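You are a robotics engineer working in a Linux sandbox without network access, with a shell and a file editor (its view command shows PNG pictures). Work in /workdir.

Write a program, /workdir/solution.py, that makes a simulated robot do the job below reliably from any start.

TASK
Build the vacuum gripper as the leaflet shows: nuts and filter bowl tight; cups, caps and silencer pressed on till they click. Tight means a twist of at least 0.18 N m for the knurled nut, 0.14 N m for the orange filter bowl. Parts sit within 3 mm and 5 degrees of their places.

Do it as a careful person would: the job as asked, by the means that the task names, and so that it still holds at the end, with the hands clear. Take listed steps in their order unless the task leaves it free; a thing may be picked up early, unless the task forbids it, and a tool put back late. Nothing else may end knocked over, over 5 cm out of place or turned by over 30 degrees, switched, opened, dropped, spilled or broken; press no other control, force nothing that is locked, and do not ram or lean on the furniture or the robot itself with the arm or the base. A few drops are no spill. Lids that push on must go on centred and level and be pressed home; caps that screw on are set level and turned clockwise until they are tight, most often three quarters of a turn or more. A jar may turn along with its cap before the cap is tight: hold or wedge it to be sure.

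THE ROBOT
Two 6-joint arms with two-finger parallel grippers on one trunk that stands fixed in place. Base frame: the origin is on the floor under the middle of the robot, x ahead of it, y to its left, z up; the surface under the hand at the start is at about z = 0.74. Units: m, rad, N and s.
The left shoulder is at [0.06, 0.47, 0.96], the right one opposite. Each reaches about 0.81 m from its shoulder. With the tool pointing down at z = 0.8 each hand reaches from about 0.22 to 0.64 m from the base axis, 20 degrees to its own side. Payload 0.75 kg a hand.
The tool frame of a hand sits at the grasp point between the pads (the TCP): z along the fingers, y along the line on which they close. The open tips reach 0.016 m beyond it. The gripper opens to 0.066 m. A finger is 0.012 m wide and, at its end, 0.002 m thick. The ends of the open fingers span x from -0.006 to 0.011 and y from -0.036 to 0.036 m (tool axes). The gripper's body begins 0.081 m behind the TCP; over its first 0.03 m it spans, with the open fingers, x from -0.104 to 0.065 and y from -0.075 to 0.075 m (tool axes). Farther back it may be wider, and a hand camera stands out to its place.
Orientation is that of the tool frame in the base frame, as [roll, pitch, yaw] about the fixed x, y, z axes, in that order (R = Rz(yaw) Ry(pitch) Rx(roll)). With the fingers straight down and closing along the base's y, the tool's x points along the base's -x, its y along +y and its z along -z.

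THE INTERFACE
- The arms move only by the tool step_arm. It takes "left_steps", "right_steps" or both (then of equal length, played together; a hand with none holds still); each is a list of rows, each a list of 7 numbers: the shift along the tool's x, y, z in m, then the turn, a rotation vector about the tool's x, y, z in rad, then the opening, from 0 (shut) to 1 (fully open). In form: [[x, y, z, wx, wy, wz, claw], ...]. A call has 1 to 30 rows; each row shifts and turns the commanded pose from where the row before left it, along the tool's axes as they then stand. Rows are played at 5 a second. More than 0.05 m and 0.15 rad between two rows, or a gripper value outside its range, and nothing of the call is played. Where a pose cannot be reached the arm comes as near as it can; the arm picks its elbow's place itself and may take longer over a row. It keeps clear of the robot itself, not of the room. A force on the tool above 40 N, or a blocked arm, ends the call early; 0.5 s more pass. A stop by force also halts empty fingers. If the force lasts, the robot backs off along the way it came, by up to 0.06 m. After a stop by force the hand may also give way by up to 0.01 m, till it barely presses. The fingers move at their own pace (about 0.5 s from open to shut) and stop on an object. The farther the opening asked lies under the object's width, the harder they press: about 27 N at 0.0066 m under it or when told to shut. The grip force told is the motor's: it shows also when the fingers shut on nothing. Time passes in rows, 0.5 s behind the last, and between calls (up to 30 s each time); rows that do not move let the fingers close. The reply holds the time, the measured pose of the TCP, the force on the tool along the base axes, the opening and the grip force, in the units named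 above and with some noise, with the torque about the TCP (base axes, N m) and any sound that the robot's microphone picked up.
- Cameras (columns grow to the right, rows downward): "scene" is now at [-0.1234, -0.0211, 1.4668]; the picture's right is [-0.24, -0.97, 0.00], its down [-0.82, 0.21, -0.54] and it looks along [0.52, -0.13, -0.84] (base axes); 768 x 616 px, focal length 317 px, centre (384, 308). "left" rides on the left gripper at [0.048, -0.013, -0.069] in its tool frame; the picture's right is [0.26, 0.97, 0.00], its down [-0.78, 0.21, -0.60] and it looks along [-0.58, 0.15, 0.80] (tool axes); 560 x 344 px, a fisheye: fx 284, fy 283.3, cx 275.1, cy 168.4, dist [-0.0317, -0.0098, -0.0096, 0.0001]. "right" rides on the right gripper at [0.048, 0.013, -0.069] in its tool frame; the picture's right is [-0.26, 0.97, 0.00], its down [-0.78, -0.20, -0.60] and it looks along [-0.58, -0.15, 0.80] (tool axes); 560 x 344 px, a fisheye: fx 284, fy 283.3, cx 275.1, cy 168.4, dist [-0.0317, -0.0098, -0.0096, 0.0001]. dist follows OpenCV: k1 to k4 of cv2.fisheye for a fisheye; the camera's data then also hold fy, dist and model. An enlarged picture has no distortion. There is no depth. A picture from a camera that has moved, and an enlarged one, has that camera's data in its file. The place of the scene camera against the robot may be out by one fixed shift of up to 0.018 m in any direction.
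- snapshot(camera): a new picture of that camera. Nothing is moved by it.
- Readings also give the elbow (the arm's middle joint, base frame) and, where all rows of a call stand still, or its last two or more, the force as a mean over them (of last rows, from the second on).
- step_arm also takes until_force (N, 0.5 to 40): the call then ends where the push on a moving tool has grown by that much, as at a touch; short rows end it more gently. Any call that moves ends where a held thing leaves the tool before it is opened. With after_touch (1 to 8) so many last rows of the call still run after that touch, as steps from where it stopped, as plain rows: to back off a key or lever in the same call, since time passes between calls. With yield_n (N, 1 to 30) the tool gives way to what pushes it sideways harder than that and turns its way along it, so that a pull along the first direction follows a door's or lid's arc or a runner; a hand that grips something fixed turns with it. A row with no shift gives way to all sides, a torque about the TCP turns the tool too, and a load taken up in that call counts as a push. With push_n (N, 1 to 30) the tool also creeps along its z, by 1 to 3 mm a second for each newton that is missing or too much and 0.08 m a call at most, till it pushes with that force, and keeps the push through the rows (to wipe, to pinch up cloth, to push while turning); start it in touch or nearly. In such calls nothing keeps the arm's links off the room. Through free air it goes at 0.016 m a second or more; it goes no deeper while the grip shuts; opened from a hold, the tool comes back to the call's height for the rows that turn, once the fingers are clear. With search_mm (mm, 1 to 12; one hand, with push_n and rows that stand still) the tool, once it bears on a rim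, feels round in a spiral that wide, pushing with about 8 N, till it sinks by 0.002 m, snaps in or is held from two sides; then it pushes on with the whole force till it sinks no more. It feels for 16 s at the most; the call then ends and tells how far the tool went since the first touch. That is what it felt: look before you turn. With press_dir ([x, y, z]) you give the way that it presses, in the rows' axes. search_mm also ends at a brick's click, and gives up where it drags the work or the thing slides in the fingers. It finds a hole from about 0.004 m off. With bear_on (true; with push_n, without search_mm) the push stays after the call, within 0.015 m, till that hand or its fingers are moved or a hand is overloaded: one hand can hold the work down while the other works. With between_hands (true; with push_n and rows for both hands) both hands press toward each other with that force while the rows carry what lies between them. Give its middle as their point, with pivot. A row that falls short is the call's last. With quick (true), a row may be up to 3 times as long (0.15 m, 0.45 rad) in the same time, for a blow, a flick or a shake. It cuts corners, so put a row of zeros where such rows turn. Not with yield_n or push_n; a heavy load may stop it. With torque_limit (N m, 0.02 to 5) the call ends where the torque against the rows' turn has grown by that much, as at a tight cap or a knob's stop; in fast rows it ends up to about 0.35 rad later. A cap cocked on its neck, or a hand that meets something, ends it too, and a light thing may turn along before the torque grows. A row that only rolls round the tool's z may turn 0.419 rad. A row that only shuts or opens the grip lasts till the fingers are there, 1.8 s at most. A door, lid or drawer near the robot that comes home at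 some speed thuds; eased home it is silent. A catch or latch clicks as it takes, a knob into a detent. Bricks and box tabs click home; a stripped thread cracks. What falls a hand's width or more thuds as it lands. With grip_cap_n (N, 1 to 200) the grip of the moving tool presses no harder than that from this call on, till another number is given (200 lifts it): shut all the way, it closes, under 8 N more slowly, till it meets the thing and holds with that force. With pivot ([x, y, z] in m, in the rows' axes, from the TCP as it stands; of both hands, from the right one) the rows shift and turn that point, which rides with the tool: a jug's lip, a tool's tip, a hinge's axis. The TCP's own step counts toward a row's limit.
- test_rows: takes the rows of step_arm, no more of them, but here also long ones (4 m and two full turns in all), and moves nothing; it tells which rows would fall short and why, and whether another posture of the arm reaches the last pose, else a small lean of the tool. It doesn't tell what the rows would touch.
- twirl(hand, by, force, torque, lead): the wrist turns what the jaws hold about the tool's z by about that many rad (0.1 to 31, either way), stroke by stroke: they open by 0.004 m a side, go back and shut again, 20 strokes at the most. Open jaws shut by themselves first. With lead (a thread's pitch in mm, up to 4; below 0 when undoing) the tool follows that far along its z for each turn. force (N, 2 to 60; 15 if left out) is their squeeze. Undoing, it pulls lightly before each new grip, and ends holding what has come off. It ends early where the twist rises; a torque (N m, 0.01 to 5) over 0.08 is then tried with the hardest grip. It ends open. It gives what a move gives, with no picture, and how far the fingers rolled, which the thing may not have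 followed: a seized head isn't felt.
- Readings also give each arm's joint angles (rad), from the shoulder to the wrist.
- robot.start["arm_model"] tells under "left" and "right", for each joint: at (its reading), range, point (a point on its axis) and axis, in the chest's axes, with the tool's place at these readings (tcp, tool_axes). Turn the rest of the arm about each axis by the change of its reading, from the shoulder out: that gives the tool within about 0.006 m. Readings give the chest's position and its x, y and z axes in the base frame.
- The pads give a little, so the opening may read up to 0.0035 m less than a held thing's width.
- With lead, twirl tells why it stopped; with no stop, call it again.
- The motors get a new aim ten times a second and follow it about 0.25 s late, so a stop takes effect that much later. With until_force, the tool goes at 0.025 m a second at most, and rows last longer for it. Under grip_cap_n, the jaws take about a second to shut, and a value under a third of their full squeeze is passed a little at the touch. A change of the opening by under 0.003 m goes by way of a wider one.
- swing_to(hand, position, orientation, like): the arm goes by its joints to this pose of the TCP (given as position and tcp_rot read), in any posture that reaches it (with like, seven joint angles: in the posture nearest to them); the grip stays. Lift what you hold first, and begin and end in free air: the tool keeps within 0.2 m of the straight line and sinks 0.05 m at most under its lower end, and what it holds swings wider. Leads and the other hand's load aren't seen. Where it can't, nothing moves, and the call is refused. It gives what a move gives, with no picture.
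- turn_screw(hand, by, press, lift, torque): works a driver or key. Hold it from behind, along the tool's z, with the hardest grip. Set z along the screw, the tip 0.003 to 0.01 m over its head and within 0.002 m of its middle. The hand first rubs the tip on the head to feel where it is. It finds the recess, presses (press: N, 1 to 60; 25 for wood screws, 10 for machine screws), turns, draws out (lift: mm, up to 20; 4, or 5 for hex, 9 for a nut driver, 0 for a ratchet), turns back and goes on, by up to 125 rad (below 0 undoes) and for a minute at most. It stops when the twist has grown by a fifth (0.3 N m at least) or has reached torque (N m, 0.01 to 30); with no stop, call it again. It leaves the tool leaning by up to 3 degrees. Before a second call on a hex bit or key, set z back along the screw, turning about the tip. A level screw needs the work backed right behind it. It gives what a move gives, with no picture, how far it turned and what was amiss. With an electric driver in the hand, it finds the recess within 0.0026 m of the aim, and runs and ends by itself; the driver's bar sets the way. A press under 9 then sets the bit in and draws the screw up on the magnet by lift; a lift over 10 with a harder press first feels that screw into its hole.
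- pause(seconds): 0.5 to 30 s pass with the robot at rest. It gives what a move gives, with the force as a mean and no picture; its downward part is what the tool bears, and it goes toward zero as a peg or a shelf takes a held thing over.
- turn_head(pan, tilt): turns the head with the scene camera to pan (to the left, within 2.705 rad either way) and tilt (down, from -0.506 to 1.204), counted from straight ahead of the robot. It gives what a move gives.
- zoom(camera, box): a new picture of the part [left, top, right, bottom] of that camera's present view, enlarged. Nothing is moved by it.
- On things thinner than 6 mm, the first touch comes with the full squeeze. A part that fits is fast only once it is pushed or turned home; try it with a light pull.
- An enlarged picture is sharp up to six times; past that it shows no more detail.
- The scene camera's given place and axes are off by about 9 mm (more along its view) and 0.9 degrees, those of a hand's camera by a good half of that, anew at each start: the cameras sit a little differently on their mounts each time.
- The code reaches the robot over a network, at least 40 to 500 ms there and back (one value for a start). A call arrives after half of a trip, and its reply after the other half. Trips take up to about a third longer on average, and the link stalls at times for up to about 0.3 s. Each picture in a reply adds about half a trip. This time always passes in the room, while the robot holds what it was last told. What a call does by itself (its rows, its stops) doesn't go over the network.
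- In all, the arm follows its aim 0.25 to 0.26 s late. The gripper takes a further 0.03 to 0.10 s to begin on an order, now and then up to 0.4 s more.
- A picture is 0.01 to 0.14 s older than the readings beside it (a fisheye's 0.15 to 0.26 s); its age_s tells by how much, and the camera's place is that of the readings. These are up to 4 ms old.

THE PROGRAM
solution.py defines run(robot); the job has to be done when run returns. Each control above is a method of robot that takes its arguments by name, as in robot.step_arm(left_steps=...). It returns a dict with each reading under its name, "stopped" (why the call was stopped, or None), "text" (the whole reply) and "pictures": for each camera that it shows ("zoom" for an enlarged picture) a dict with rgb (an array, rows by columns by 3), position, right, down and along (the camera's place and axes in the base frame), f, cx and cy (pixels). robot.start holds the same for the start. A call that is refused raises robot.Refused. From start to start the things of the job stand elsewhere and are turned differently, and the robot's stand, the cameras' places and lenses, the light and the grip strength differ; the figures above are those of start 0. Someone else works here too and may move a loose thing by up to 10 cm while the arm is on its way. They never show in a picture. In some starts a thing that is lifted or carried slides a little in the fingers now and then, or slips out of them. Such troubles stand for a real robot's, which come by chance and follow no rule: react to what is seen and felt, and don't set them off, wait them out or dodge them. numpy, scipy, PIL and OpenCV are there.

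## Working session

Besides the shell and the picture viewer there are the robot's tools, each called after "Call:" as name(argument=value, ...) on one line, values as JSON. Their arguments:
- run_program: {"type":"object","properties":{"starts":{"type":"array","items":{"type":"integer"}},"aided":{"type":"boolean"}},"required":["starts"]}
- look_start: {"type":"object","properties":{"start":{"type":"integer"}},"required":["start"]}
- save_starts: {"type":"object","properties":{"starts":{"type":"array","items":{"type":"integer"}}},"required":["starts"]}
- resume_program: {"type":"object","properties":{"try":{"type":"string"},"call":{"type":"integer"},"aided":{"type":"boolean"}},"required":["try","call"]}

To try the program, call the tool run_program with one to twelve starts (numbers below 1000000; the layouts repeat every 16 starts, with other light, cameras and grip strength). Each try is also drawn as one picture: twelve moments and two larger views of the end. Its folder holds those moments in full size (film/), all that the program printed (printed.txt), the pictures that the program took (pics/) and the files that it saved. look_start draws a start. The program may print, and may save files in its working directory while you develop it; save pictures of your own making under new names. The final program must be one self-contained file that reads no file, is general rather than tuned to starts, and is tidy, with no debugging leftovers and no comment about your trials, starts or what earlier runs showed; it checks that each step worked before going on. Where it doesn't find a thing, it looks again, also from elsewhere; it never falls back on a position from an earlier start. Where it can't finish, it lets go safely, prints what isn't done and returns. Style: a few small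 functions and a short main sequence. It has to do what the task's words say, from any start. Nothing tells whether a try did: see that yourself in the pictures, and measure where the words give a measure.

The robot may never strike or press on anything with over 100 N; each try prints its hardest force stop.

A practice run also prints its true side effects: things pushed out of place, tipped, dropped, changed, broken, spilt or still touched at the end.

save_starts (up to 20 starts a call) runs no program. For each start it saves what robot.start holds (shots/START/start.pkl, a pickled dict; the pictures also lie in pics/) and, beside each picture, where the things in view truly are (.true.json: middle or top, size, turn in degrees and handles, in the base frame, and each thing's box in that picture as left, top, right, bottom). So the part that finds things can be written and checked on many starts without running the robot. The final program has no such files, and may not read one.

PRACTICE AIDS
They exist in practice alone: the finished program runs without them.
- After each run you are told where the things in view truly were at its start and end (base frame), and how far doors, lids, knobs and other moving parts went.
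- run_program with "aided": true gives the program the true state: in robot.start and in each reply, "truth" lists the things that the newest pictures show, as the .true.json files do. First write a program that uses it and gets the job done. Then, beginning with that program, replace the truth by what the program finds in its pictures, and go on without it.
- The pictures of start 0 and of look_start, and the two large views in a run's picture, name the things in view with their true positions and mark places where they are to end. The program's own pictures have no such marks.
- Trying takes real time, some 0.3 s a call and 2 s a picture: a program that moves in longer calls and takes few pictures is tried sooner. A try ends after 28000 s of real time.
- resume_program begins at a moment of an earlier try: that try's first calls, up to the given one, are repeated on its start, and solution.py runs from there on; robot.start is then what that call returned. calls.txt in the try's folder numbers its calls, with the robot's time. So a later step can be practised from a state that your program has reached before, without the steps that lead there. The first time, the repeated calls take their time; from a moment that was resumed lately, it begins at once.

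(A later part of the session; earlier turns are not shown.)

```bash
cd /workdir && ls -la . dev && cat chk.sh && wc -l dev/*.py solution.py
```

```text
.:
total 44
drwxr-xr-x  7 agent agent 4096 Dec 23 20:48 .
drwxr-xr-x 22 root  root  4096 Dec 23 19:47 ..
-rw-r--r--  1 agent agent   91 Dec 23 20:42 chk.sh
drwxr-xr-x  3 agent agent 4096 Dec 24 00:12 dev
drwxr-xr-x  2 agent agent 4096 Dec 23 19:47 pics
drwxr-xr-x 33 agent agent 4096 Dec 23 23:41 runs
drwxr-xr-x 18 agent agent 4096 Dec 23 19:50 shots
-rw-r--r--  1 agent agent 5643 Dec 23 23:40 solution.py
drwxr-xr-x  3 agent agent 4096 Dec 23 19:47 start0

dev:
total 156
drwxr-xr-x 3 agent agent  4096 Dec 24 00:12 .
drwxr-xr-x 7 agent agent  4096 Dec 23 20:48 ..
drwxr-xr-x 2 agent agent  4096 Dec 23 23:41 __pycache__
-rw-r--r-- 1 agent agent 11267 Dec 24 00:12 arm.py
-rw-r--r-- 1 agent agent  2520 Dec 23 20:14 arm0.py
-rw-r--r-- 1 agent agent  2573 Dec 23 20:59 ba.py
-rw-r--r-- 1 agent agent  2075 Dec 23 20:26 ba_finger.py
-rw-r--r-- 1 agent agent  2304 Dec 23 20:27 ba_finger2.py
-rw-r--r-- 1 agent agent  3549 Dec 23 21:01 ba_parts.py
-rw-r--r-- 1 agent agent  4446 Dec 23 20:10 ba_plate.py
-rw-r--r-- 1 agent agent  4451 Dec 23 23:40 base.py
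-rw-r--r-- 1 agent agent  4139 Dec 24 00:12 bench.py
-rw-r--r-- 1 agent agent  1186 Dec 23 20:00 du.py
-rw-r--r-- 1 agent agent  2342 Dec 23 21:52 exp_job1.py
-rw-r--r-- 1 agent agent  1743 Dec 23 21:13 feas.py
-rw-r--r-- 1 agent agent  3695 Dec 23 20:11 fit.py
-rw-r--r-- 1 agent agent  8852 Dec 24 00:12 geo.py
-rw-r--r-- 1 agent agent  7117 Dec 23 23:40 job.py
-rw-r--r-- 1 agent agent   923 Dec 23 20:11 kin.py
-rw-r--r-- 1 agent agent  7087 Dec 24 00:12 model.py
-rw-r--r-- 1 agent agent   507 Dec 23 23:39 ov.py
-rw-r--r-- 1 agent agent  3507 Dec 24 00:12 plan.py
-rw-r--r-- 1 agent agent  2066 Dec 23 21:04 plates009.pkl
-rw-r--r-- 1 agent agent  6565 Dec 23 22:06 sight.py
-rw-r--r-- 1 agent agent  6772 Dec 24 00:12 survey.py
-rw-r--r-- 1 agent agent  2714 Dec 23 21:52 trueplates.pkl
-rw-r--r-- 1 agent agent  1101 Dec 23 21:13 trueplates.py
-rw-r--r-- 1 agent agent  2360 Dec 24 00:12 tsurvey.py
cd /tmp && python3 -c "
import runpy; runpy.run_path('/workdir/solution.py'); print('ok')"
  224 dev/arm.py
   46 dev/arm0.py
   38 dev/ba.py
   36 dev/ba_finger.py
   38 dev/ba_finger2.py
   48 dev/ba_parts.py
   63 dev/ba_plate.py
   65 dev/base.py
   83 dev/bench.py
   18 dev/du.py
   40 dev/exp_job1.py
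   31 dev/feas.py
   73 dev/fit.py
  219 dev/geo.py
  153 dev/job.py
   19 dev/kin.py
  111 dev/model.py
    8 dev/ov.py
   65 dev/plan.py
  125 dev/sight.py
  116 dev/survey.py
   14 dev/trueplates.py
   33 dev/tsurvey.py
   94 solution.py
 1760 total
```

```bash
cd /workdir && cat dev/geo.py dev/model.py
```

```text
import copy

import cv2
import numpy as np
from scipy.spatial import ConvexHull
from scipy.spatial.transform import Rotation

MM = 0.001
UP = np.array([0.0, 0.0, 1.0])


# ---------------------------------------------------------------- geometry

def unit(v):
    v = np.asarray(v, float)
    return v / (np.linalg.norm(v, axis=-1, keepdims=True) + 1e-12)


def rot(v):
    v = np.array(v, float)
    return Rotation.from_rotvec(v.reshape(-1, 3)).as_matrix().reshape(*v.shape, 3)


def about(axis, angle):
    """Rotations about the x, y or z axis (0, 1, 2)."""
    return rot(np.multiply.outer(angle, np.eye(3)[axis]))


def rotvec(R):
    return Rotation.from_matrix(R).as_rotvec()


def frame(R=None, p=(0, 0, 0)):
    R = np.eye(3) if R is None else R
    T = np.zeros((*R.shape[:-2], 4, 4))
    T[..., :3, :3], T[..., :3, 3], T[..., 3, 3] = R, p, 1
    return T


def inv(T):
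    return np.linalg.inv(T)


def apply(T, P):
    return np.asarray(P) @ T[:3, :3].T + T[:3, 3]


def shifted(T, shift):
    return frame(None, shift) @ T


def grid(*axes):
    return np.stack(np.meshgrid(*axes, indexing="ij"), -1).reshape(-1, len(axes))


def steps(span, step):
    return step * np.arange(-round(span / step), round(span / step) + 1)


def nudge(T, x):
    """T shifted by x[:3] and turned about its own origin by x[3:], both in the outer axes."""
    return frame(rot(x[3:]) @ T[:3, :3], T[:3, 3] + x[:3])


def gap(A, B):
    """The x for which nudge(A, x) is B."""
    return np.r_[B[:3, 3] - A[:3, 3], rotvec(B[:3, :3] @ A[:3, :3].T)]


def turn_between(a, b):
    """The rotation vector of the shortest turn from direction a to direction b."""
    c = np.cross(a, b)
    if np.linalg.norm(c) < 1e-9:
        return np.zeros(3) if np.dot(a, b) > 0 else np.pi * unit(np.cross(a, [0.6, 0.8, 0.01]))
    return unit(c) * np.arctan2(np.linalg.norm(c), np.dot(a, b))


def along(axis, p):
    """A frame at p whose z is the given axis."""
    return frame(rot(turn_between(UP, axis)), p)


class View:
    """One picture with its lens; T is the camera's pose as the robot reads it."""

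    def __init__(self, pic):
        self.rgb = np.asarray(pic["rgb"], np.float32)
        axes = np.column_stack([pic["right"], pic["down"], pic["along"]])
        self.T = frame(Rotation.from_matrix(axes).as_matrix(), pic["position"])
        self.f = np.array([pic["f"], pic.get("fy", pic["f"])])
        self.c = np.array([pic["cx"], pic["cy"]]) - 0.5
        self.k = pic["dist"] if pic.get("model") == "fisheye" else None
        self.smooth = {}

    def bend(self, angle):
        return angle * np.polyval([*self.k[::-1], 1.0], angle ** 2)

    def project(self, P):
        P = np.asarray(P, float)
        if self.k is None:
            return P[..., :2] / np.maximum(P[..., 2:], 1e-4) * self.f + self.c
        r = np.linalg.norm(P[..., :2], axis=-1, keepdims=True) + 1e-12
        return P[..., :2] / r * self.bend(np.minimum(np.arctan2(r, P[..., 2:]), 1.2)) * self.f + self.c

    def rays(self, uv):
        m = (np.asarray(uv, float) - self.c) / self.f
        r = np.linalg.norm(m, axis=-1, keepdims=True) + 1e-12
        if self.k is None:
            angle = np.arctan(r)
        else:
            table = np.linspace(0, 1.25, 400)
            angle = np.interp(r, self.bend(table), table)
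        return np.concatenate([m / r * np.sin(angle), np.cos(angle)], axis=-1)

    def holds(self, uv, margin=3):
        h, w = self.rgb.shape[:2]
        ok = (uv[..., 0] > margin) & (uv[..., 0] < w - 1 - margin) & (uv[..., 1] > margin) & (uv[..., 1] < h - 1 - margin)
        return ok if self.k is None else ok & (np.linalg.norm((uv - self.c) / self.f, axis=-1) < 0.95)

    def colours(self, uv, blur=0.7):
        if blur not in self.smooth:
            self.smooth[blur] = cv2.GaussianBlur(self.rgb, (0, 0), blur)
        flat = np.asarray(uv, np.float32).reshape(-1, 2)
        grid = np.resize(flat, (len(flat) // 1000 + 1, 1000, 2))
        out = cv2.remap(self.smooth[blur], grid, None, cv2.INTER_LINEAR, borderMode=cv2.BORDER_REPLICATE)
        return out.reshape(-1, 3)[:len(flat)].reshape(*np.shape(uv)[:-1], 3)


class Solid:
    """A turned shape about z. Its profile (radius, height in mm) runs from the foot round the outside to the top and
    down any bore; corners listed in `faint` make no edge worth following."""

    CELL = 0.1 * MM

    def __init__(self, profile, faint=()):
        self.profile = np.array(profile, float) * MM
        self.faint = faint
        self.radius = self.profile[:, 0].max()
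        self.low, self.high = self.profile[:, 1].min(), self.profile[:, 1].max()
        self.middle = np.array([0, 0, (self.low + self.high) / 2])
        self.reach = np.hypot(self.radius, (self.high - self.low) / 2)
        cells = np.round((self.profile - [0, self.low]) / self.CELL).astype(np.int32) + [0, 4]
        filled = cv2.fillPoly(np.zeros(cells.max(0)[::-1] + 5, np.uint8), [cells], 1)
        self.filled = cv2.erode(filled, np.ones((3, 3), np.uint8)) > 0

    def contains(self, P):
        r = np.round(np.hypot(P[..., 0], P[..., 1]) / self.CELL).astype(int)
        z = np.round((P[..., 2] - self.low) / self.CELL).astype(int) + 4
        return self.filled[np.clip(z, 0, self.filled.shape[0] - 1), np.minimum(r, self.filled.shape[1] - 1)]

    def hides(self, P, eye):
        """Which of the points P this shape hides from the eye."""
        d = unit(eye - P)
        nearest = ((self.middle - P) * d).sum(1)
        miss = np.linalg.norm(P + nearest[:, None] * d - self.middle, axis=1)
        near = (miss < self.reach) & (nearest > -self.reach)
        start = np.maximum(nearest[near] - self.reach, 0.3 * MM)
        s = np.linspace(start, nearest[near] + self.reach, 60).T
        hidden = np.zeros(len(P), bool)
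        hidden[near] = self.contains(P[near, None] + s[..., None] * d[near, None]).any(1)
        return hidden

    def edges(self, eye, step):
        """Points on the rims and outlines that the eye sees, and the direction of the edge at each."""
        points, tangents = [], []
        for i, (r, z) in enumerate(self.profile):
            if r > 0 and i not in self.faint:
                t = np.linspace(0, 2 * np.pi, max(12, int(2 * np.pi * r / step)), endpoint=False)
                points.append(np.column_stack([r * np.cos(t), r * np.sin(t), z + 0 * t]))
                tangents.append(np.column_stack([-np.sin(t), np.cos(t), 0 * t]))
        rho, phi = np.hypot(eye[0], eye[1]) + 1e-9, np.arctan2(eye[1], eye[0])
        for (r0, z0), (r1, z1) in zip(self.profile, self.profile[1:]):
            if z1 - z0 < 1.5 * MM:
                continue
            cos = (r0 + (r1 - r0) * (eye[2] - z0) / (z1 - z0)) / rho
            if abs(cos) < 1:
                n = max(2, int(np.hypot(r1 - r0, z1 - z0) / step))
                s = (np.arange(n)[:, None] + 0.5) / n
                for t in phi + np.arccos(cos) * np.array([-1, 1]):
                    a, b = (np.array([r * np.cos(t), r * np.sin(t), z]) for r, z in ((r0, z0), (r1, z1)))
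                    points.append(a + s * (b - a))
                    tangents.append(np.tile(unit(b - a), (n, 1)))
        P, D = np.vstack(points), np.vstack(tangents)
        seen = ~self.hides(P, eye)
        return P[seen], D[seen]


def line_edges(corners, step):
    points, tangents = [], []
    for a, b in zip(corners, corners[1:]):
        n = max(2, int(np.linalg.norm(b - a) / step))
        points.append(a + (np.arange(n)[:, None] + 0.5) / n * (b - a))
        tangents.append(np.tile(unit(b - a), (n, 1)))
    return np.vstack(points), np.vstack(tangents)


def edge_normals(view, P, D):
    uv = view.project(P)
    t = unit(view.project(P + 1e-4 * D) - uv)
    return uv, np.column_stack([-t[:, 1], t[:, 0]])


def edge_strength(view, uv, normals, reach, blur=0.7):
    """How sharply the colour changes across each edge point, at half-pixel steps up to `reach` either side."""
    offsets = np.arange(-reach, reach + 0.01, 0.5)
    wide = np.r_[offsets[0] - 0.5, offsets, offsets[-1] + 0.5]
    c = view.colours(uv[:, None] + wide[None, :, None] * normals[:, None], blur)
    return offsets, np.linalg.norm(c[:, 2:] - c[:, :-2], axis=2)


def nearest_edges(view, uv, normals, spread):
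    """For each point: the offset in pixels of the likeliest edge along its normal, and a weight from 0 to 1."""
    offsets, g = edge_strength(view, uv, normals, np.ceil(2.5 * spread) + 1, 0.7 if spread < 3 else 1.2)
    peak = (g[:, 1:-1] >= g[:, :-2]) & (g[:, 1:-1] > g[:, 2:])
    merit = np.tanh(g[:, 1:-1] / 25) * peak * np.exp(-0.5 * (offsets[1:-1] / (1.5 * spread)) ** 2)
    k = merit.argmax(1) + 1
    a, b, c = (g[np.arange(len(g)), k + i] for i in (-1, 0, 1))
    fine = np.clip(0.25 * (a - c) / np.minimum(a - 2 * b + c, -1e-6), -0.3, 0.3)
    return offsets[k] + fine, np.clip((b - 4) / 12, 0, 1) * (merit.max(1) > 0)
from geo import *

# ---------------------------------------------------------------- the things, in mm

PLATE_TOP, MAT_TOP, TABLE_TOP = 0.766, 0.748, 0.740
STUDS = [(x, y) for y in (38, -38) for x in (-75, 75)]
NIPPLES = [(0, 44), (0, -44)]
FILTER, EXHAUST = (-28, 0), (30, 0)

STUD = Solid([(0, 0.2), (4.83, 0.2), (4.83, 14.57), (4.95, 14.57), (4.95, 28.07), (3.5, 29.85), (3.5, 38.36), (2.4, 40),
              (1.6, 40), (0, 40)], faint=(2,))
SCREW = Solid([(0, 0), (5.35, 0), (4.3, 0.55), (0, 0.55)])
NIPPLE = Solid([(0, 0), (6.5, 0), (6.5, 1.4), (6.5, 2.8), (6.5, 4.2), (4.2, 4.2), (4.2, 11.37), (3, 12.92), (1.86, 12.92),
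                (0, 12.92)], faint=(1, 2, 3, 4, 5))
BOSS = Solid([(0, 0.2), (13.5, 0.2), (13.5, 7.1), (12.7, 7.92), (8.26, 7.92), (7.45, 7.1), (7.45, 0.3), (0, 0.3)])
PORT = Solid([(0, 0.2), (8, 0.2), (8, 7.27), (7, 7.75), (7, 10.4), (4.26, 10.5), (3.7, 9.5), (3.7, 3), (0, 3)], faint=(6, 7))
FITTINGS = [(solid, np.array([x, y, 0]) * MM) for solid, places in (
    (STUD, STUDS), (SCREW, [(x, y) for x in (-40, 40) for y in (-48, 48)]), (NIPPLE, NIPPLES), (BOSS, [FILTER]),
    (PORT, [EXHAUST])) for x, y in places]
PLATE_HALF = np.array([99.28, 59.08]) * MM
MAT_MIDDLE, MAT_HALF = np.array([0, -47.5]) * MM, np.array([398, 158.5]) * MM
PEGS = np.array([(x, y, 4.2, 6) for x in (-230, -170) for y in (53, -11)] + [(-300, 23.5, 11.5, 6), (200, -156, 8.5, 10)]
                + [(x, y, 3, 7) for x in (174.5, 252) for y in (63, -13.5)]) * MM
PAD = 10.5 * MM
FINGER_OUTLINE = np.array([(-15.54, 2.79, -15), (-4.84, -0.28, 15.8), (4.84, -0.13, 16.2), (4.84, 1.4, 16.29),
                           (9.09, 11.08, -5)]) * MM


class Kind:
    """A kind of part. Heights in mm: where to `hold` it, and those of its foot over the plate where it meets its
    fitting, where it comes to rest when pushed on, and where it is home. `tilts` are the angles in degrees, other than
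    upright, at which it can lie; `colour` gives the ranges of log(red / green), log(blue / green) and log(green / mat)."""

    def __init__(self, name, solid, seats, hold, heights, tilts, colour, clicks=False, twist=0.0):
        self.name, self.solid, self.hold, self.width = name, solid, hold * MM, 2 * solid.radius
        self.seats = [np.array([x, y, heights[2]]) * MM for x, y in seats]
        self.way_in, self.thread = (np.array(heights[:2]) - heights[2]) * MM
        self.tilts, self.colour, self.clicks, self.twist = np.radians(tilts), np.array(colour), clicks, twist


CARTRIDGE = Kind("filter cartridge", Solid([(0, 0), (6, 0), (7, 1), (7, 25), (6, 26), (0, 26)], faint=(1, 4)),
                 [FILTER], 20, (8, 0.2, 0.2), [90], [(-0.12, 0.12), (-0.1, 0.06), (0.15, 2)])
BOWL = Kind("filter bowl", Solid([(14, 0), (17.4, 0), (17.4, 12), (17, 12), (17, 31), (14, 33), (0, 33), (0, 30), (14, 30)],
                                 faint=(3, 8)),
            [FILTER], 23, (26, 4.7, 0.2), [90, 180], [(0.25, 1.2), (-3, -0.45), (-0.7, 2)], twist=0.14)
SPACER = Kind("spacer", Solid([(5.3, 0), (9.4, 0), (9.4, 15.6), (9, 16), (5.75, 16), (5.3, 15.5)], faint=(0, 2, 5)),
              STUDS, 10, (40, 0, 0), [90], [(-3, -0.4), (0.4, 3), (-2, 2)])
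NUT = Kind("nut", Solid([(5.2, 0), (8, 0), (8, 3), (13.25, 3), (13.25, 12), (5.2, 12)], faint=(0, 1, 2)),
           STUDS, 8.5, (40, 25, 16), [90, 180, 30], [(-0.1, 0.25), (-1.5, -0.35), (-0.7, 2)], twist=0.18)
CAP = Kind("cap", Solid([(4.45, 0), (7.95, 0), (7.95, 14.5), (6.45, 16), (0, 16), (0, 10), (4.45, 10)], faint=(6,)),
           NIPPLES, 10, (13, 4, 4), [90, 180], [(0.6, 3), (-0.3, 0.3), (-2, 2)], clicks=True)
SILENCER = Kind("silencer", Solid([(0, 0), (3.7, 0), (3.7, 8), (7, 8), (8, 9.4), (8, 33.8), (6.55, 36), (0, 36)], faint=(2, 3)),
                [EXHAUST], 26, (10.5, 1.5, 1.5), [90, 180], [(0.15, 0.55), (-1.3, -0.45), (-1.5, -0.1)], clicks=True)
CUP = Kind("cup", Solid([(4.2, 0), (8, 0), (8.65, 0.7), (8.65, 9.4), (18, 12.9), (18, 14), (12, 17.7), (20, 24.6), (20, 26),
                         (18.9, 26), (11, 19.5), (3.65, 18)], faint=(1, 9)),
           STUDS, 24, (40, 30, 30), [54, 180, 80], [(-0.3, 0.3), (-0.1, 0.5), (-4, -0.75)], clicks=True)
KINDS = [CARTRIDGE, BOWL, SPACER, NUT, CAP, SILENCER, CUP]


def plate_edges(eye, step, solids=FITTINGS):
    corners = np.array([(-1, -1), (1, -1), (1, 1), (-1, 1), (-1, -1)]) * PLATE_HALF
    found = [line_edges(np.column_stack([corners, np.full(5, -0.9 * MM)]), 3 * step)]
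    for solid, p in solids:
        P, D = solid.edges(eye - p, step)
        found.append((P + p, D))
    P, D = (np.vstack(x) for x in zip(*found))
    seen = np.ones(len(P), bool)
    for solid, p in solids:
        if solid.high > 3 * MM:
            seen &= ~solid.hides(P - p, eye - p)
    return P[seen], D[seen]


def finger_edges(width):
    """The outline of both fingertips, running so that each edge's normal in a picture points out of the finger."""
    P, D = line_edges(FINGER_OUTLINE + [0, width / 2, 0], 0.7 * MM)
    return np.vstack([P, P * [1, -1, 1]]), np.vstack([-D, D * [1, -1, 1]])


def finger_blocks(width):
    """Each finger as two convex blocks: their corners in the hand's frame."""
    tip = [(x, y, 16.3) for x in (-4.9, 4.9) for y in (-0.3, 1.4)] + [(x, y, -45) for x in (-26, 17) for y in (5.7, 29)]
    root = [(x, y, z) for x, z in ((-24, -40), (14, -24), (27, -30), (33, -45), (33, -80), (-30, -80)) for y in (5.5, 29)]
    return [(np.array(block) * MM + [0, width / 2, 0]) * [1, side, 1] for block in (tip, root) for side in (1, -1)]


def past_fingers(P, eye, width):
    """Which points (in the hand's frame) the eye sees past the fingers."""
    free = np.ones(len(P), bool)
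    for block, margin in zip(finger_blocks(width), np.array([0.3, 0.3, -4, -4]) * MM):
        planes = ConvexHull(block).equations
        start, slope = planes[:, :3] @ eye + planes[:, 3] - margin, (P - eye) @ planes[:, :3].T
        with np.errstate(divide="ignore", invalid="ignore"):
            crossing = -start / slope
        free &= np.where(slope < 0, crossing, 0).max(1) > np.where(slope >= 0, crossing, 1).min(1).clip(max=1)
    return free


def hand_points(width, camera_side):
    """Points all over the underside of the hand, and how far each is to keep from other things."""
    def lining(corners):
        hull = ConvexHull(corners)
        pairs = {tuple(sorted(face[[i, i - 1]])) for face in hull.simplices for i in range(3)}
        return np.vstack([line_edges(corners[list(pair)], 7 * MM)[0] for pair in pairs] + [corners])

    boxes = [((-33, 33), (-75, 75), (-105, -81)), ((-106, -58), (-24, 24), (-150, -100)), ((-35, 35), (-32, 32), (-210, -130))]
    camera = [(x, 13 * camera_side + y, z) for x, z in ((56, -63), (39, -75), (67, -79), (52, -92)) for y in (-12, 12)]
    P = np.vstack([lining(block) for block in finger_blocks(width) + [grid(*box) * MM for box in boxes] + [np.array(camera) * MM]])
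    P = P[np.unique(np.round(P / (6 * MM)), axis=0, return_index=True)[1]]
    P = np.vstack([P, *(block[:4] for block in finger_blocks(width)[:2])])
    return P, np.interp(P[:, 2], [-0.1, -0.05, 0.016], [0.012, 0.006, 0.0005])
```

```bash
cd /workdir && cat dev/sight.py
```

```text
from model import *

# ---------------------------------------------------------------- fitting shapes to pictures


def fit_edges(views, edges, T, spreads, sigma, free=None):
    """Move the pose T (thing in the camera's axes) till the thing's edges lie on those of the pictures.

    Gives the pose, the share of edge points that found their edge, and the pose's covariance."""
    prior, weight = T, np.linalg.inv(sigma) if np.ndim(sigma) == 2 else np.diag(1 / np.asarray(sigma, float) ** 2)
    for spread in spreads:
        P, D = edges(inv(T)[:3, 3])
        P, D = apply(T, P), D @ T[:3, :3].T
        open_to_view = (P[:, 2] > 0.01) & (True if free is None else free(P))
        J, r, sure = [], [], []
        for view in views:
            uv, n = edge_normals(view, P, D)
            use = view.holds(uv) & open_to_view
            if use.sum() > 3:
                off, weights = nearest_edges(view, uv[use], n[use], spread)
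                slope = np.column_stack([((view.project(P[use] + e) - uv[use]) * n[use]).sum(1) for e in 1e-5 * np.eye(3)]) / 1e-5
                J.append(np.hstack([slope, np.cross(P[use] - T[:3, 3], slope)]))
                r.append(off)
                sure.append(weights)
        if not J:
            return prior, 0.0, np.linalg.inv(weight)
        J, r, sure = np.vstack(J), np.concatenate(r), np.concatenate(sure)
        x, x0 = np.zeros(6), gap(T, prior)
        for _ in range(5):
            w = sure / (1 + ((r - J @ x) / (0.7 * spread)) ** 2) ** 2 / spread ** 2 / 4
            H = J.T @ (J * w[:, None]) + weight
            x = np.linalg.solve(H, J.T @ (w * r) + weight @ x0)
        T = nudge(T, x)
    return T, np.mean((np.abs(r - J @ x) < spreads[-1]) * sure), np.linalg.inv(H)


def best_moves(view, P, D, moves, blur, count=1):
    """Of the given moves (4 x 4 each), those that best lay the edge points P on the picture's edges, each in its own way."""
    uv, n = edge_normals(view, P, D)
    use = view.holds(uv, -30)
    uv = view.project(np.einsum("tij,pj->tpi", moves[:, :3, :3], P[use], optimize=True) + moves[:, None, :3, 3])
    across = n[use] * max(1, 0.7 * blur)
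    step = np.linalg.norm(view.colours(uv + across, blur) - view.colours(uv - across, blur), axis=2)
    score, best = (np.tanh(step / 25) * view.holds(uv)).sum(1), []
    for _ in range(count):
        best.append(score.argmax())
        score[((uv - uv[best[-1]]) ** 2).sum((1, 2)) <= use.sum() * (4 * blur) ** 2] = -1
    return moves[best]


def fit_fingers(view, width, mount):
    """The camera's true pose in the frame of the fingers, from their dark tips in its picture."""
    P, D = finger_edges(width)
    T = inv(mount)
    shifts = grid(*[steps(0.02, 0.0018)] * 3)
    _, n = edge_normals(view, apply(T, P[::3]), D[::3] @ T[:3, :3].T)
    uv = view.project(apply(T, P[::3]) + shifts[:, None])
    outside, inside = (view.colours(uv + side * 4 * n, 2.0).max(2) + 10 for side in (1, -1))
    score, fits = np.tanh(np.log(outside / inside)).mean(1), []
    for _ in range(5):
        shift = shifts[score.argmax()]
        score[np.linalg.norm(shifts - shift, axis=1) < 0.003] = -1
        fits.append(fit_edges([view], lambda eye: (P, D), nudge(T, np.r_[shift, 0, 0, 0]), [7, 5, 4, 3, 2, 1.5, 1, 1],
                              [0.005] * 3 + [0.008] * 3))
    T, share, _ = max(fits, key=lambda fit: fit[1])
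    return inv(T), share


def top_view(views, eye, z, xs, ys):
    """The level plane at height z as the views show it, over the grid xs by ys."""
    P = apply(inv(eye), grid(xs, ys, [z]))
    picture, nearest = np.zeros((len(P), 3), np.float32), np.full(len(P), np.inf)
    for view in views:
        uv = view.project(P)
        off_centre = np.abs(uv / view.rgb.shape[1::-1] - 0.5).max(1)
        use = view.holds(uv) & (off_centre < nearest)
        if use.any():
            picture[use], nearest[use] = view.colours(uv[use]), off_centre[use]
    return picture.reshape(len(xs), len(ys), 3)


def find_plate(views):
    """Roughly, the plate's pose in the scene camera's axes: a grey oblong on the blue-green mat."""
    eye, cell = views[0].T, 0.002
    xs, ys = np.arange(0.2, 0.8, cell), np.arange(-0.6, 0.6, cell)
    rgb = top_view(views, eye, PLATE_TOP, xs, ys)
    teal = (rgb[..., 1] + rgb[..., 2] - 2 * rgb[..., 0]) / (rgb.sum(2) + 30)
    teal = np.float32(teal > 0.6 * np.percentile(teal, 85))
    found = []
    for yaw in steps(0.6, 0.05) - np.pi / 2:
        local = np.abs(grid(steps(0.14, cell), steps(0.14, cell)) @ rot([0, 0, yaw])[:2, :2])
        out = (local - PLATE_HALF).max(1).reshape(141, 141)
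        inner, ring = (out < 0) & (out > -0.02), (out > 0) & (out < 0.025)
        score = cv2.filter2D(teal, -1, ring / ring.sum() - inner / inner.sum())
        i, j = np.unravel_index(score.argmax(), score.shape)
        found.append((score.max(), yaw, xs[i], ys[j]))
    _, yaw, x, y = max(found)
    return inv(eye) @ frame(rot([0, 0, yaw]), [x, y, PLATE_TOP])


def seek_plate(view, T, solids, turn, shift, free=None):
    """Fit the plate from a guess T that may be off by the angle `turn`, as the camera sees it, and by `shift`."""
    ray, pixel, fits = unit(T[:3, 3]), np.linalg.norm(T[:3, 3]) / view.f[0], []
    across, axes = steps(turn, 3 / view.f[0]), along(ray, 0)[:3, :3]
    moves = frame(rot(grid(across, across, steps(max(turn, 0.03), 0.035)) @ axes.T))
    for way in (np.zeros(3), *axes.T[::-1], *-axes.T[::-1]):
        guess = shifted(T, shift * way)
        guess = frame(rot(turn_between(guess[:3, 3], ray))) @ guess
        P, D = plate_edges(inv(guess)[:3, 3], 6 * pixel, solids)
        for move in best_moves(view, apply(guess, P), D @ guess[:3, :3].T, moves, 1.5, 3):
            fits.append(fit_edges([view], lambda eye: plate_edges(eye, 3 * pixel, solids), move @ guess,
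                                  [8, 8, 6, 6, 4, 4, 3, 2, 1.5, 1, 1], [0.02] * 3 + [max(0.015, turn / 2)] * 3, free))
            if fits[-1][1] > 0.65:
                return fits[-1]
    return max(fits, key=lambda fit: fit[1])


def seek_part(view, solid, T, moves, doubt, free):
    """Fit a part from a guess T that may be off by any of the moves; `doubt` is how far it may then stray."""
    pixel = np.linalg.norm(T[:3, 3]) / view.f[0]
    P, D = solid.edges(inv(T)[:3, 3], MM)
    P, D = apply(T, P), D @ T[:3, :3].T
    blur = max(1.5, round(0.4 * MM / pixel, 1))
    T = best_moves(view, P[free(P)], D[free(P)], moves, blur)[0] @ T
    return fit_edges([view], lambda eye: solid.edges(eye, 2.5 * pixel), T, blur * np.array([2.5, 2, 1.5, 1, 0.8, 0.7]), doubt, free)
```

```bash
cd /workdir && cat dev/arm.py
```

```text
from sight import *

# ---------------------------------------------------------------- the arms

JOINTS = [0, 1, 3, 4, 5, 6]
SAFE_HEIGHT = 0.885
DRAG = np.array([0.0022, 0.0145, 0.005, 0.002, 0.002, 0.002])


class Trouble(Exception):
    """A step did not go as it should."""


def tool_axes(heading, tilt, roll=0.0):
    """Fingers down, then tipped forward by `tilt` toward `heading`; the camera is on the side of the shoulder."""
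    return about(2, heading) @ about(1, np.pi - tilt) @ about(2, roll)


class Chain:
    """An arm as waist, dip of the upper arm, bend of the elbow, and roll, pitch and roll of the wrist."""

    def __init__(self, model, chest):
        points = np.array([*model["point"], model["tcp"]])[[1, 3, 5, 7]] + chest
        self.shoulder, self.links = points[0], np.linalg.norm(np.diff(points, axis=0), axis=1)
        self.signs = np.where([1, 0, 0, 1, 0, 1], np.sign(model["axis"][0][2]), 1)
        at = np.array(model["at"])[JOINTS] * self.signs
        self.zero = at - self.joints(frame(np.transpose(model["tool_axes"]), points[3]), at[3])
        self.zero[3:] = 0
        self.low, self.high = np.array(model["range"])[JOINTS].T - self.zero

    def pose(self, q):
        upper = about(2, q[0]) @ about(1, q[1])
        fore = upper @ about(1, q[2])
        R = fore @ about(0, q[3]) @ about(1, q[4]) @ about(0, q[5]) @ about(1, np.pi / 2)
        return frame(R, self.shoulder + self.links @ [upper[:, 0], fore[:, 0], R[:, 2]])

    def joints(self, T, roll=0.0):
        """The joints for one pose or many, with the forearm rolled less than a quarter turn from `roll`."""
        a, b, c = self.links
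        x, y, z = np.moveaxis(T[..., :3, 3] - c * T[..., :3, 2] - self.shoulder, -1, 0)
        bend = np.arccos(np.clip((x * x + y * y + z * z - a * a - b * b) / (2 * a * b), -1, 1))
        waist, dip = np.arctan2(y, x), -np.arctan2(z, np.hypot(x, y)) - np.arctan2(b * np.sin(bend), a + b * np.cos(bend))
        W = about(1, -dip - bend) @ about(2, -waist) @ T[..., :3, :3] @ about(1, -np.pi / 2)
        s = np.where(np.cos(np.arctan2(W[..., 1, 0], -W[..., 2, 0]) - roll) > 0, 1, -1)
        return np.stack([waist, dip, bend, np.arctan2(s * W[..., 1, 0], -s * W[..., 2, 0]),
                         s * np.arccos(np.clip(W[..., 0, 0], -1, 1)), np.arctan2(s * W[..., 0, 1], s * W[..., 0, 2])], -1)


class Arm:
    """One arm with its camera. Poses are those of the real fingers in the bench's frame: the arm learns how they
    differ from its readings (a shift of its foot, an offset in each joint, a shift of the hand) from the plate."""

    def __init__(self, robot, side, plate):
        self.robot, self.side, self.centre = robot, side, frame(None, plate[:3, 3])
        self.trace, self.load, self.held = [], None, None
        self.chain = Chain(robot.start["arm_model"][side], robot.start["chest position"])
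        self.errors = np.r_[np.zeros(12), 0.0033, 0, -0.001, np.zeros(3)]
        self.doubt = np.diag(np.r_[0.02, 0.02, 0.008, 0.005, 0.005, 0.02, 0.01, 0.01, 0.01, 0.04, 0.04, 0.03,
                                   [0.002] * 3, [0.008] * 3] ** 2)
        self.note(robot.start)
        self.aim, self.sag, self.opening = self.q, np.array([0, -0.021, -0.009, 0, 0, 0]), 0.066
        self.lens = View(robot.start["pictures"][side])
        self.mount = inv(self.hand) @ self.lens.T

    def note(self, reply):
        self.reply = reply
        reading = frame(Rotation.from_euler("xyz", reply[self.side + "_tcp_rot"]).as_matrix(), reply[self.side + "_position"])
        self.q = self.chain.joints(reading, reply[self.side + "_joint angles"][4] * self.chain.signs[3])
        self.width = reply[self.side + "_gripper_width"]
        self.force, self.torque = np.array(reply[self.side + "_contact_force"]), np.array(reply[self.side + "_ft_torque"])

    def foot(self, errors):
        return nudge(self.centre, errors[:6]) @ inv(self.centre)

    def hand_at(self, q, errors=None):
        errors = self.errors if errors is None else errors
        return self.foot(errors) @ self.chain.pose(q + errors[6:12]) @ nudge(np.eye(4), errors[12:])

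    def joints_for(self, hand, roll=0.0):
        tool = inv(self.foot(self.errors)) @ hand @ inv(nudge(np.eye(4), self.errors[12:]))
        return self.chain.joints(tool, roll) - self.errors[6:12]

    @property
    def hand(self):
        return self.hand_at(self.q)

    @property
    def eye(self):
        return self.hand @ self.mount

    @property
    def shoulder(self):
        return apply(self.foot(self.errors), self.chain.shoulder)

    def heading(self, p):
        return np.arctan2(*(p[:2] - self.shoulder[:2])[::-1])

    def strain(self, hands):
        """How awkward each pose is for the arm: 0 at ease, 1 at the edge of what it can hold well."""
        q = self.joints_for(hands)
        spare = np.minimum(self.chain.high - q, q - self.chain.low) / [0.3, 0.1, 0.3, 0.3, 0.3, 0.3]
        bend, roll, pitch = np.moveaxis(q[..., 2:5], -1, 0)
        return np.max([1.4 - spare.min(-1), (0.75 - bend) / 0.27, (abs(roll) - 0.6) / 0.7, (0.7 - pitch) / 0.35, 0 * bend], axis=0)

    def within_reach(self, hand):
        """The pose, drawn back toward the shoulder as far as its reach requires."""
        wrist = apply(hand, [0, 0, -self.chain.links[2]]) - self.shoulder
        level = wrist * [1, 1, 0]
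        return shifted(hand, -unit(level) * max(0, np.linalg.norm(level) - np.sqrt(0.588 ** 2 - wrist[2] ** 2)))

    def miss(self, hand):
        return gap(self.hand, hand)

    def learn(self, plate, seen, doubt):
        """Take in that the camera sees the plate at the pose `seen`, with that covariance."""
        def surprise(errors):
            return gap(inv(self.hand_at(self.q, errors) @ self.mount) @ plate, seen)

        self.doubt += np.diag(np.r_[3e-4, 3e-4, 1e-4, 0, 0, 1e-3, [4e-4] * 3, [1.5e-3] * 3, np.zeros(6)] ** 2)
        noise = doubt + np.diag(np.r_[[1.5e-4] * 3, [1.5e-3] * 3] ** 2)
        errors = self.errors
        for _ in range(3):
            left = surprise(errors)
            J = np.column_stack([left - surprise(errors + e) for e in 1e-5 * np.eye(18)]) / 1e-5
            gain = self.doubt @ J.T @ np.linalg.inv(J @ self.doubt @ J.T + noise)
            errors = self.errors + gain @ (left + J @ (errors - self.errors))
        self.errors, self.doubt = errors, self.doubt - gain @ J @ self.doubt

    def swing(self, hand):
        self.aim = self.joints_for(hand) + self.sag
        T, like = self.chain.pose(self.aim), np.insert((self.aim + self.chain.zero) * self.chain.signs, 2, 0)
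        self.note(self.robot.swing_to(hand=self.side, position=T[:3, 3].tolist(), like=like.tolist(),
                                      orientation=Rotation.from_matrix(T[:3, :3]).as_euler("xyz").tolist()))

    def play(self, aims, pace=0.2, **options):
        """Send the motors through these joint aims, on straight lines; a repeated aim is a row at rest."""
        rows, T = [], self.chain.pose(self.aim)
        for q in aims:
            start, way = T, gap(T, self.chain.pose(q))
            n = int(max(np.linalg.norm(way[:3]) / (0.2 * pace), np.linalg.norm(way[3:]) / 0.14)) + 1
            for i in range(1, n + 1):
                row = inv(T) @ nudge(start, way * i / n)
                rows.append([*row[:3, 3].tolist(), *rotvec(row[:3, :3]).tolist(), float(np.clip(self.opening / 0.066, 0, 1))])
                T = T @ row
        for i in range(0, len(rows), 30):
            self.note(self.robot.step_arm(**{self.side + "_steps": rows[i:i + 30]}, **options))
            if "out of reach" in self.reply["text"] or self.reply["stopped"] and not options:
                self.aim = self.q
                raise Trouble("the arm was held up")
        self.aim = aims[-1]

    def move(self, *hands, **options):
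        """Go through these poses, allowing for the sag of the joints and for the friction that drags on them."""
        aims, q = [], self.q
        for hand in hands:
            start, q = q, self.joints_for(hand, q[3])
            if q[2] < 0.3:
                raise Trouble("a pose is out of reach")
            lag = self.sag + DRAG * np.clip((q - start) / 0.001, -1, 1)
            aims += [q + lag] if aims else [start + lag, q + lag]
        self.play(aims, **options)

    def allow(self, hand, share):
        """Put this share of what the joints are short of the pose down to their sag."""
        self.sag = np.clip(self.sag + share * (self.joints_for(hand, self.q[3]) - self.q), -0.07, 0.07)

    def raised(self, hand, by=None):
        """The pose lifted by so much, or else to the height at which the hand and its load clear everything."""
        return self.within_reach(shifted(hand, UP * (max(0, SAFE_HEIGHT - hand[2, 3]) if by is None else by)))

    def travel(self, goal):
        """Up, across and down to the goal."""
        start, end = (self.joints_for(self.raised(hand)) for hand in (self.hand, goal))
        across = np.linspace(start, end, int(np.abs(end - start).max() / 0.15) + 2)
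        self.move(self.raised(self.hand, np.clip(SAFE_HEIGHT - self.hand[2, 3], 0, 0.04)),
                  *(self.raised(self.hand_at(q)) for q in across), goal)
        self.allow(goal, 0.7)

    def settle(self, hand, within=0.001):
        for _ in range(6):
            if np.linalg.norm(self.miss(hand)[:3] * [1, 1, 0.4]) < within:
                break
            self.move(hand, pace=0.05)
            self.allow(hand, 0.6)
            self.trace.append(self.miss(hand))

    def lower(self, hand, step, push=0.006):
        """Creep straight down to the pose, or till the hand stays `push` above where it is sent; give the height left."""
        level = left = -self.miss(hand)[2]
        while left > 0.0007 and left - level < push:
            level -= np.clip(left, 0.001, step)
            self.move(shifted(hand, level * UP), pace=0.04)
            left = -self.miss(hand)[2]
            self.allow(shifted(hand, left * UP), 0.5)
            self.trace.append(np.r_[self.miss(hand)[:3], level, self.force / 1000])
        return left

    def grip(self, opening, **options):
        self.opening = opening
        self.play([self.aim], **options)

    def snapshot(self):
        self.play([self.aim])
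        return View(self.robot.snapshot(camera=self.side)["pictures"][self.side])

    def zoom(self, middle, size):
        self.play([self.aim])
        u, v = np.clip(middle, size / 2, np.array([560, 344]) - size / 2)
        box = [float(x) for x in (u - size / 2, v - size / 2, u + size / 2, v + size / 2)]
        return View(self.robot.zoom(camera=self.side, box=box)["pictures"]["zoom"])

    def sees(self, P):
        """Which points, in the camera's axes, are not behind the fingers."""
        return past_fingers(apply(self.mount, P), self.mount[:3, 3], self.width)

    def sees_past_load(self, P):
        if self.load is None:
            return self.sees(P)
        eye = inv(self.held) @ self.mount
        return self.sees(P) & ~self.load.kind.solid.hides(apply(eye, P), eye[:3, 3])

    def viewpoint(self, p, R, distance):
        """The hand's pose, with the axes R, from which the camera sees p just beyond the fingertips."""
        return frame(R, p - R @ apply(self.mount, distance * unit([0, -0.24, 1])))
```

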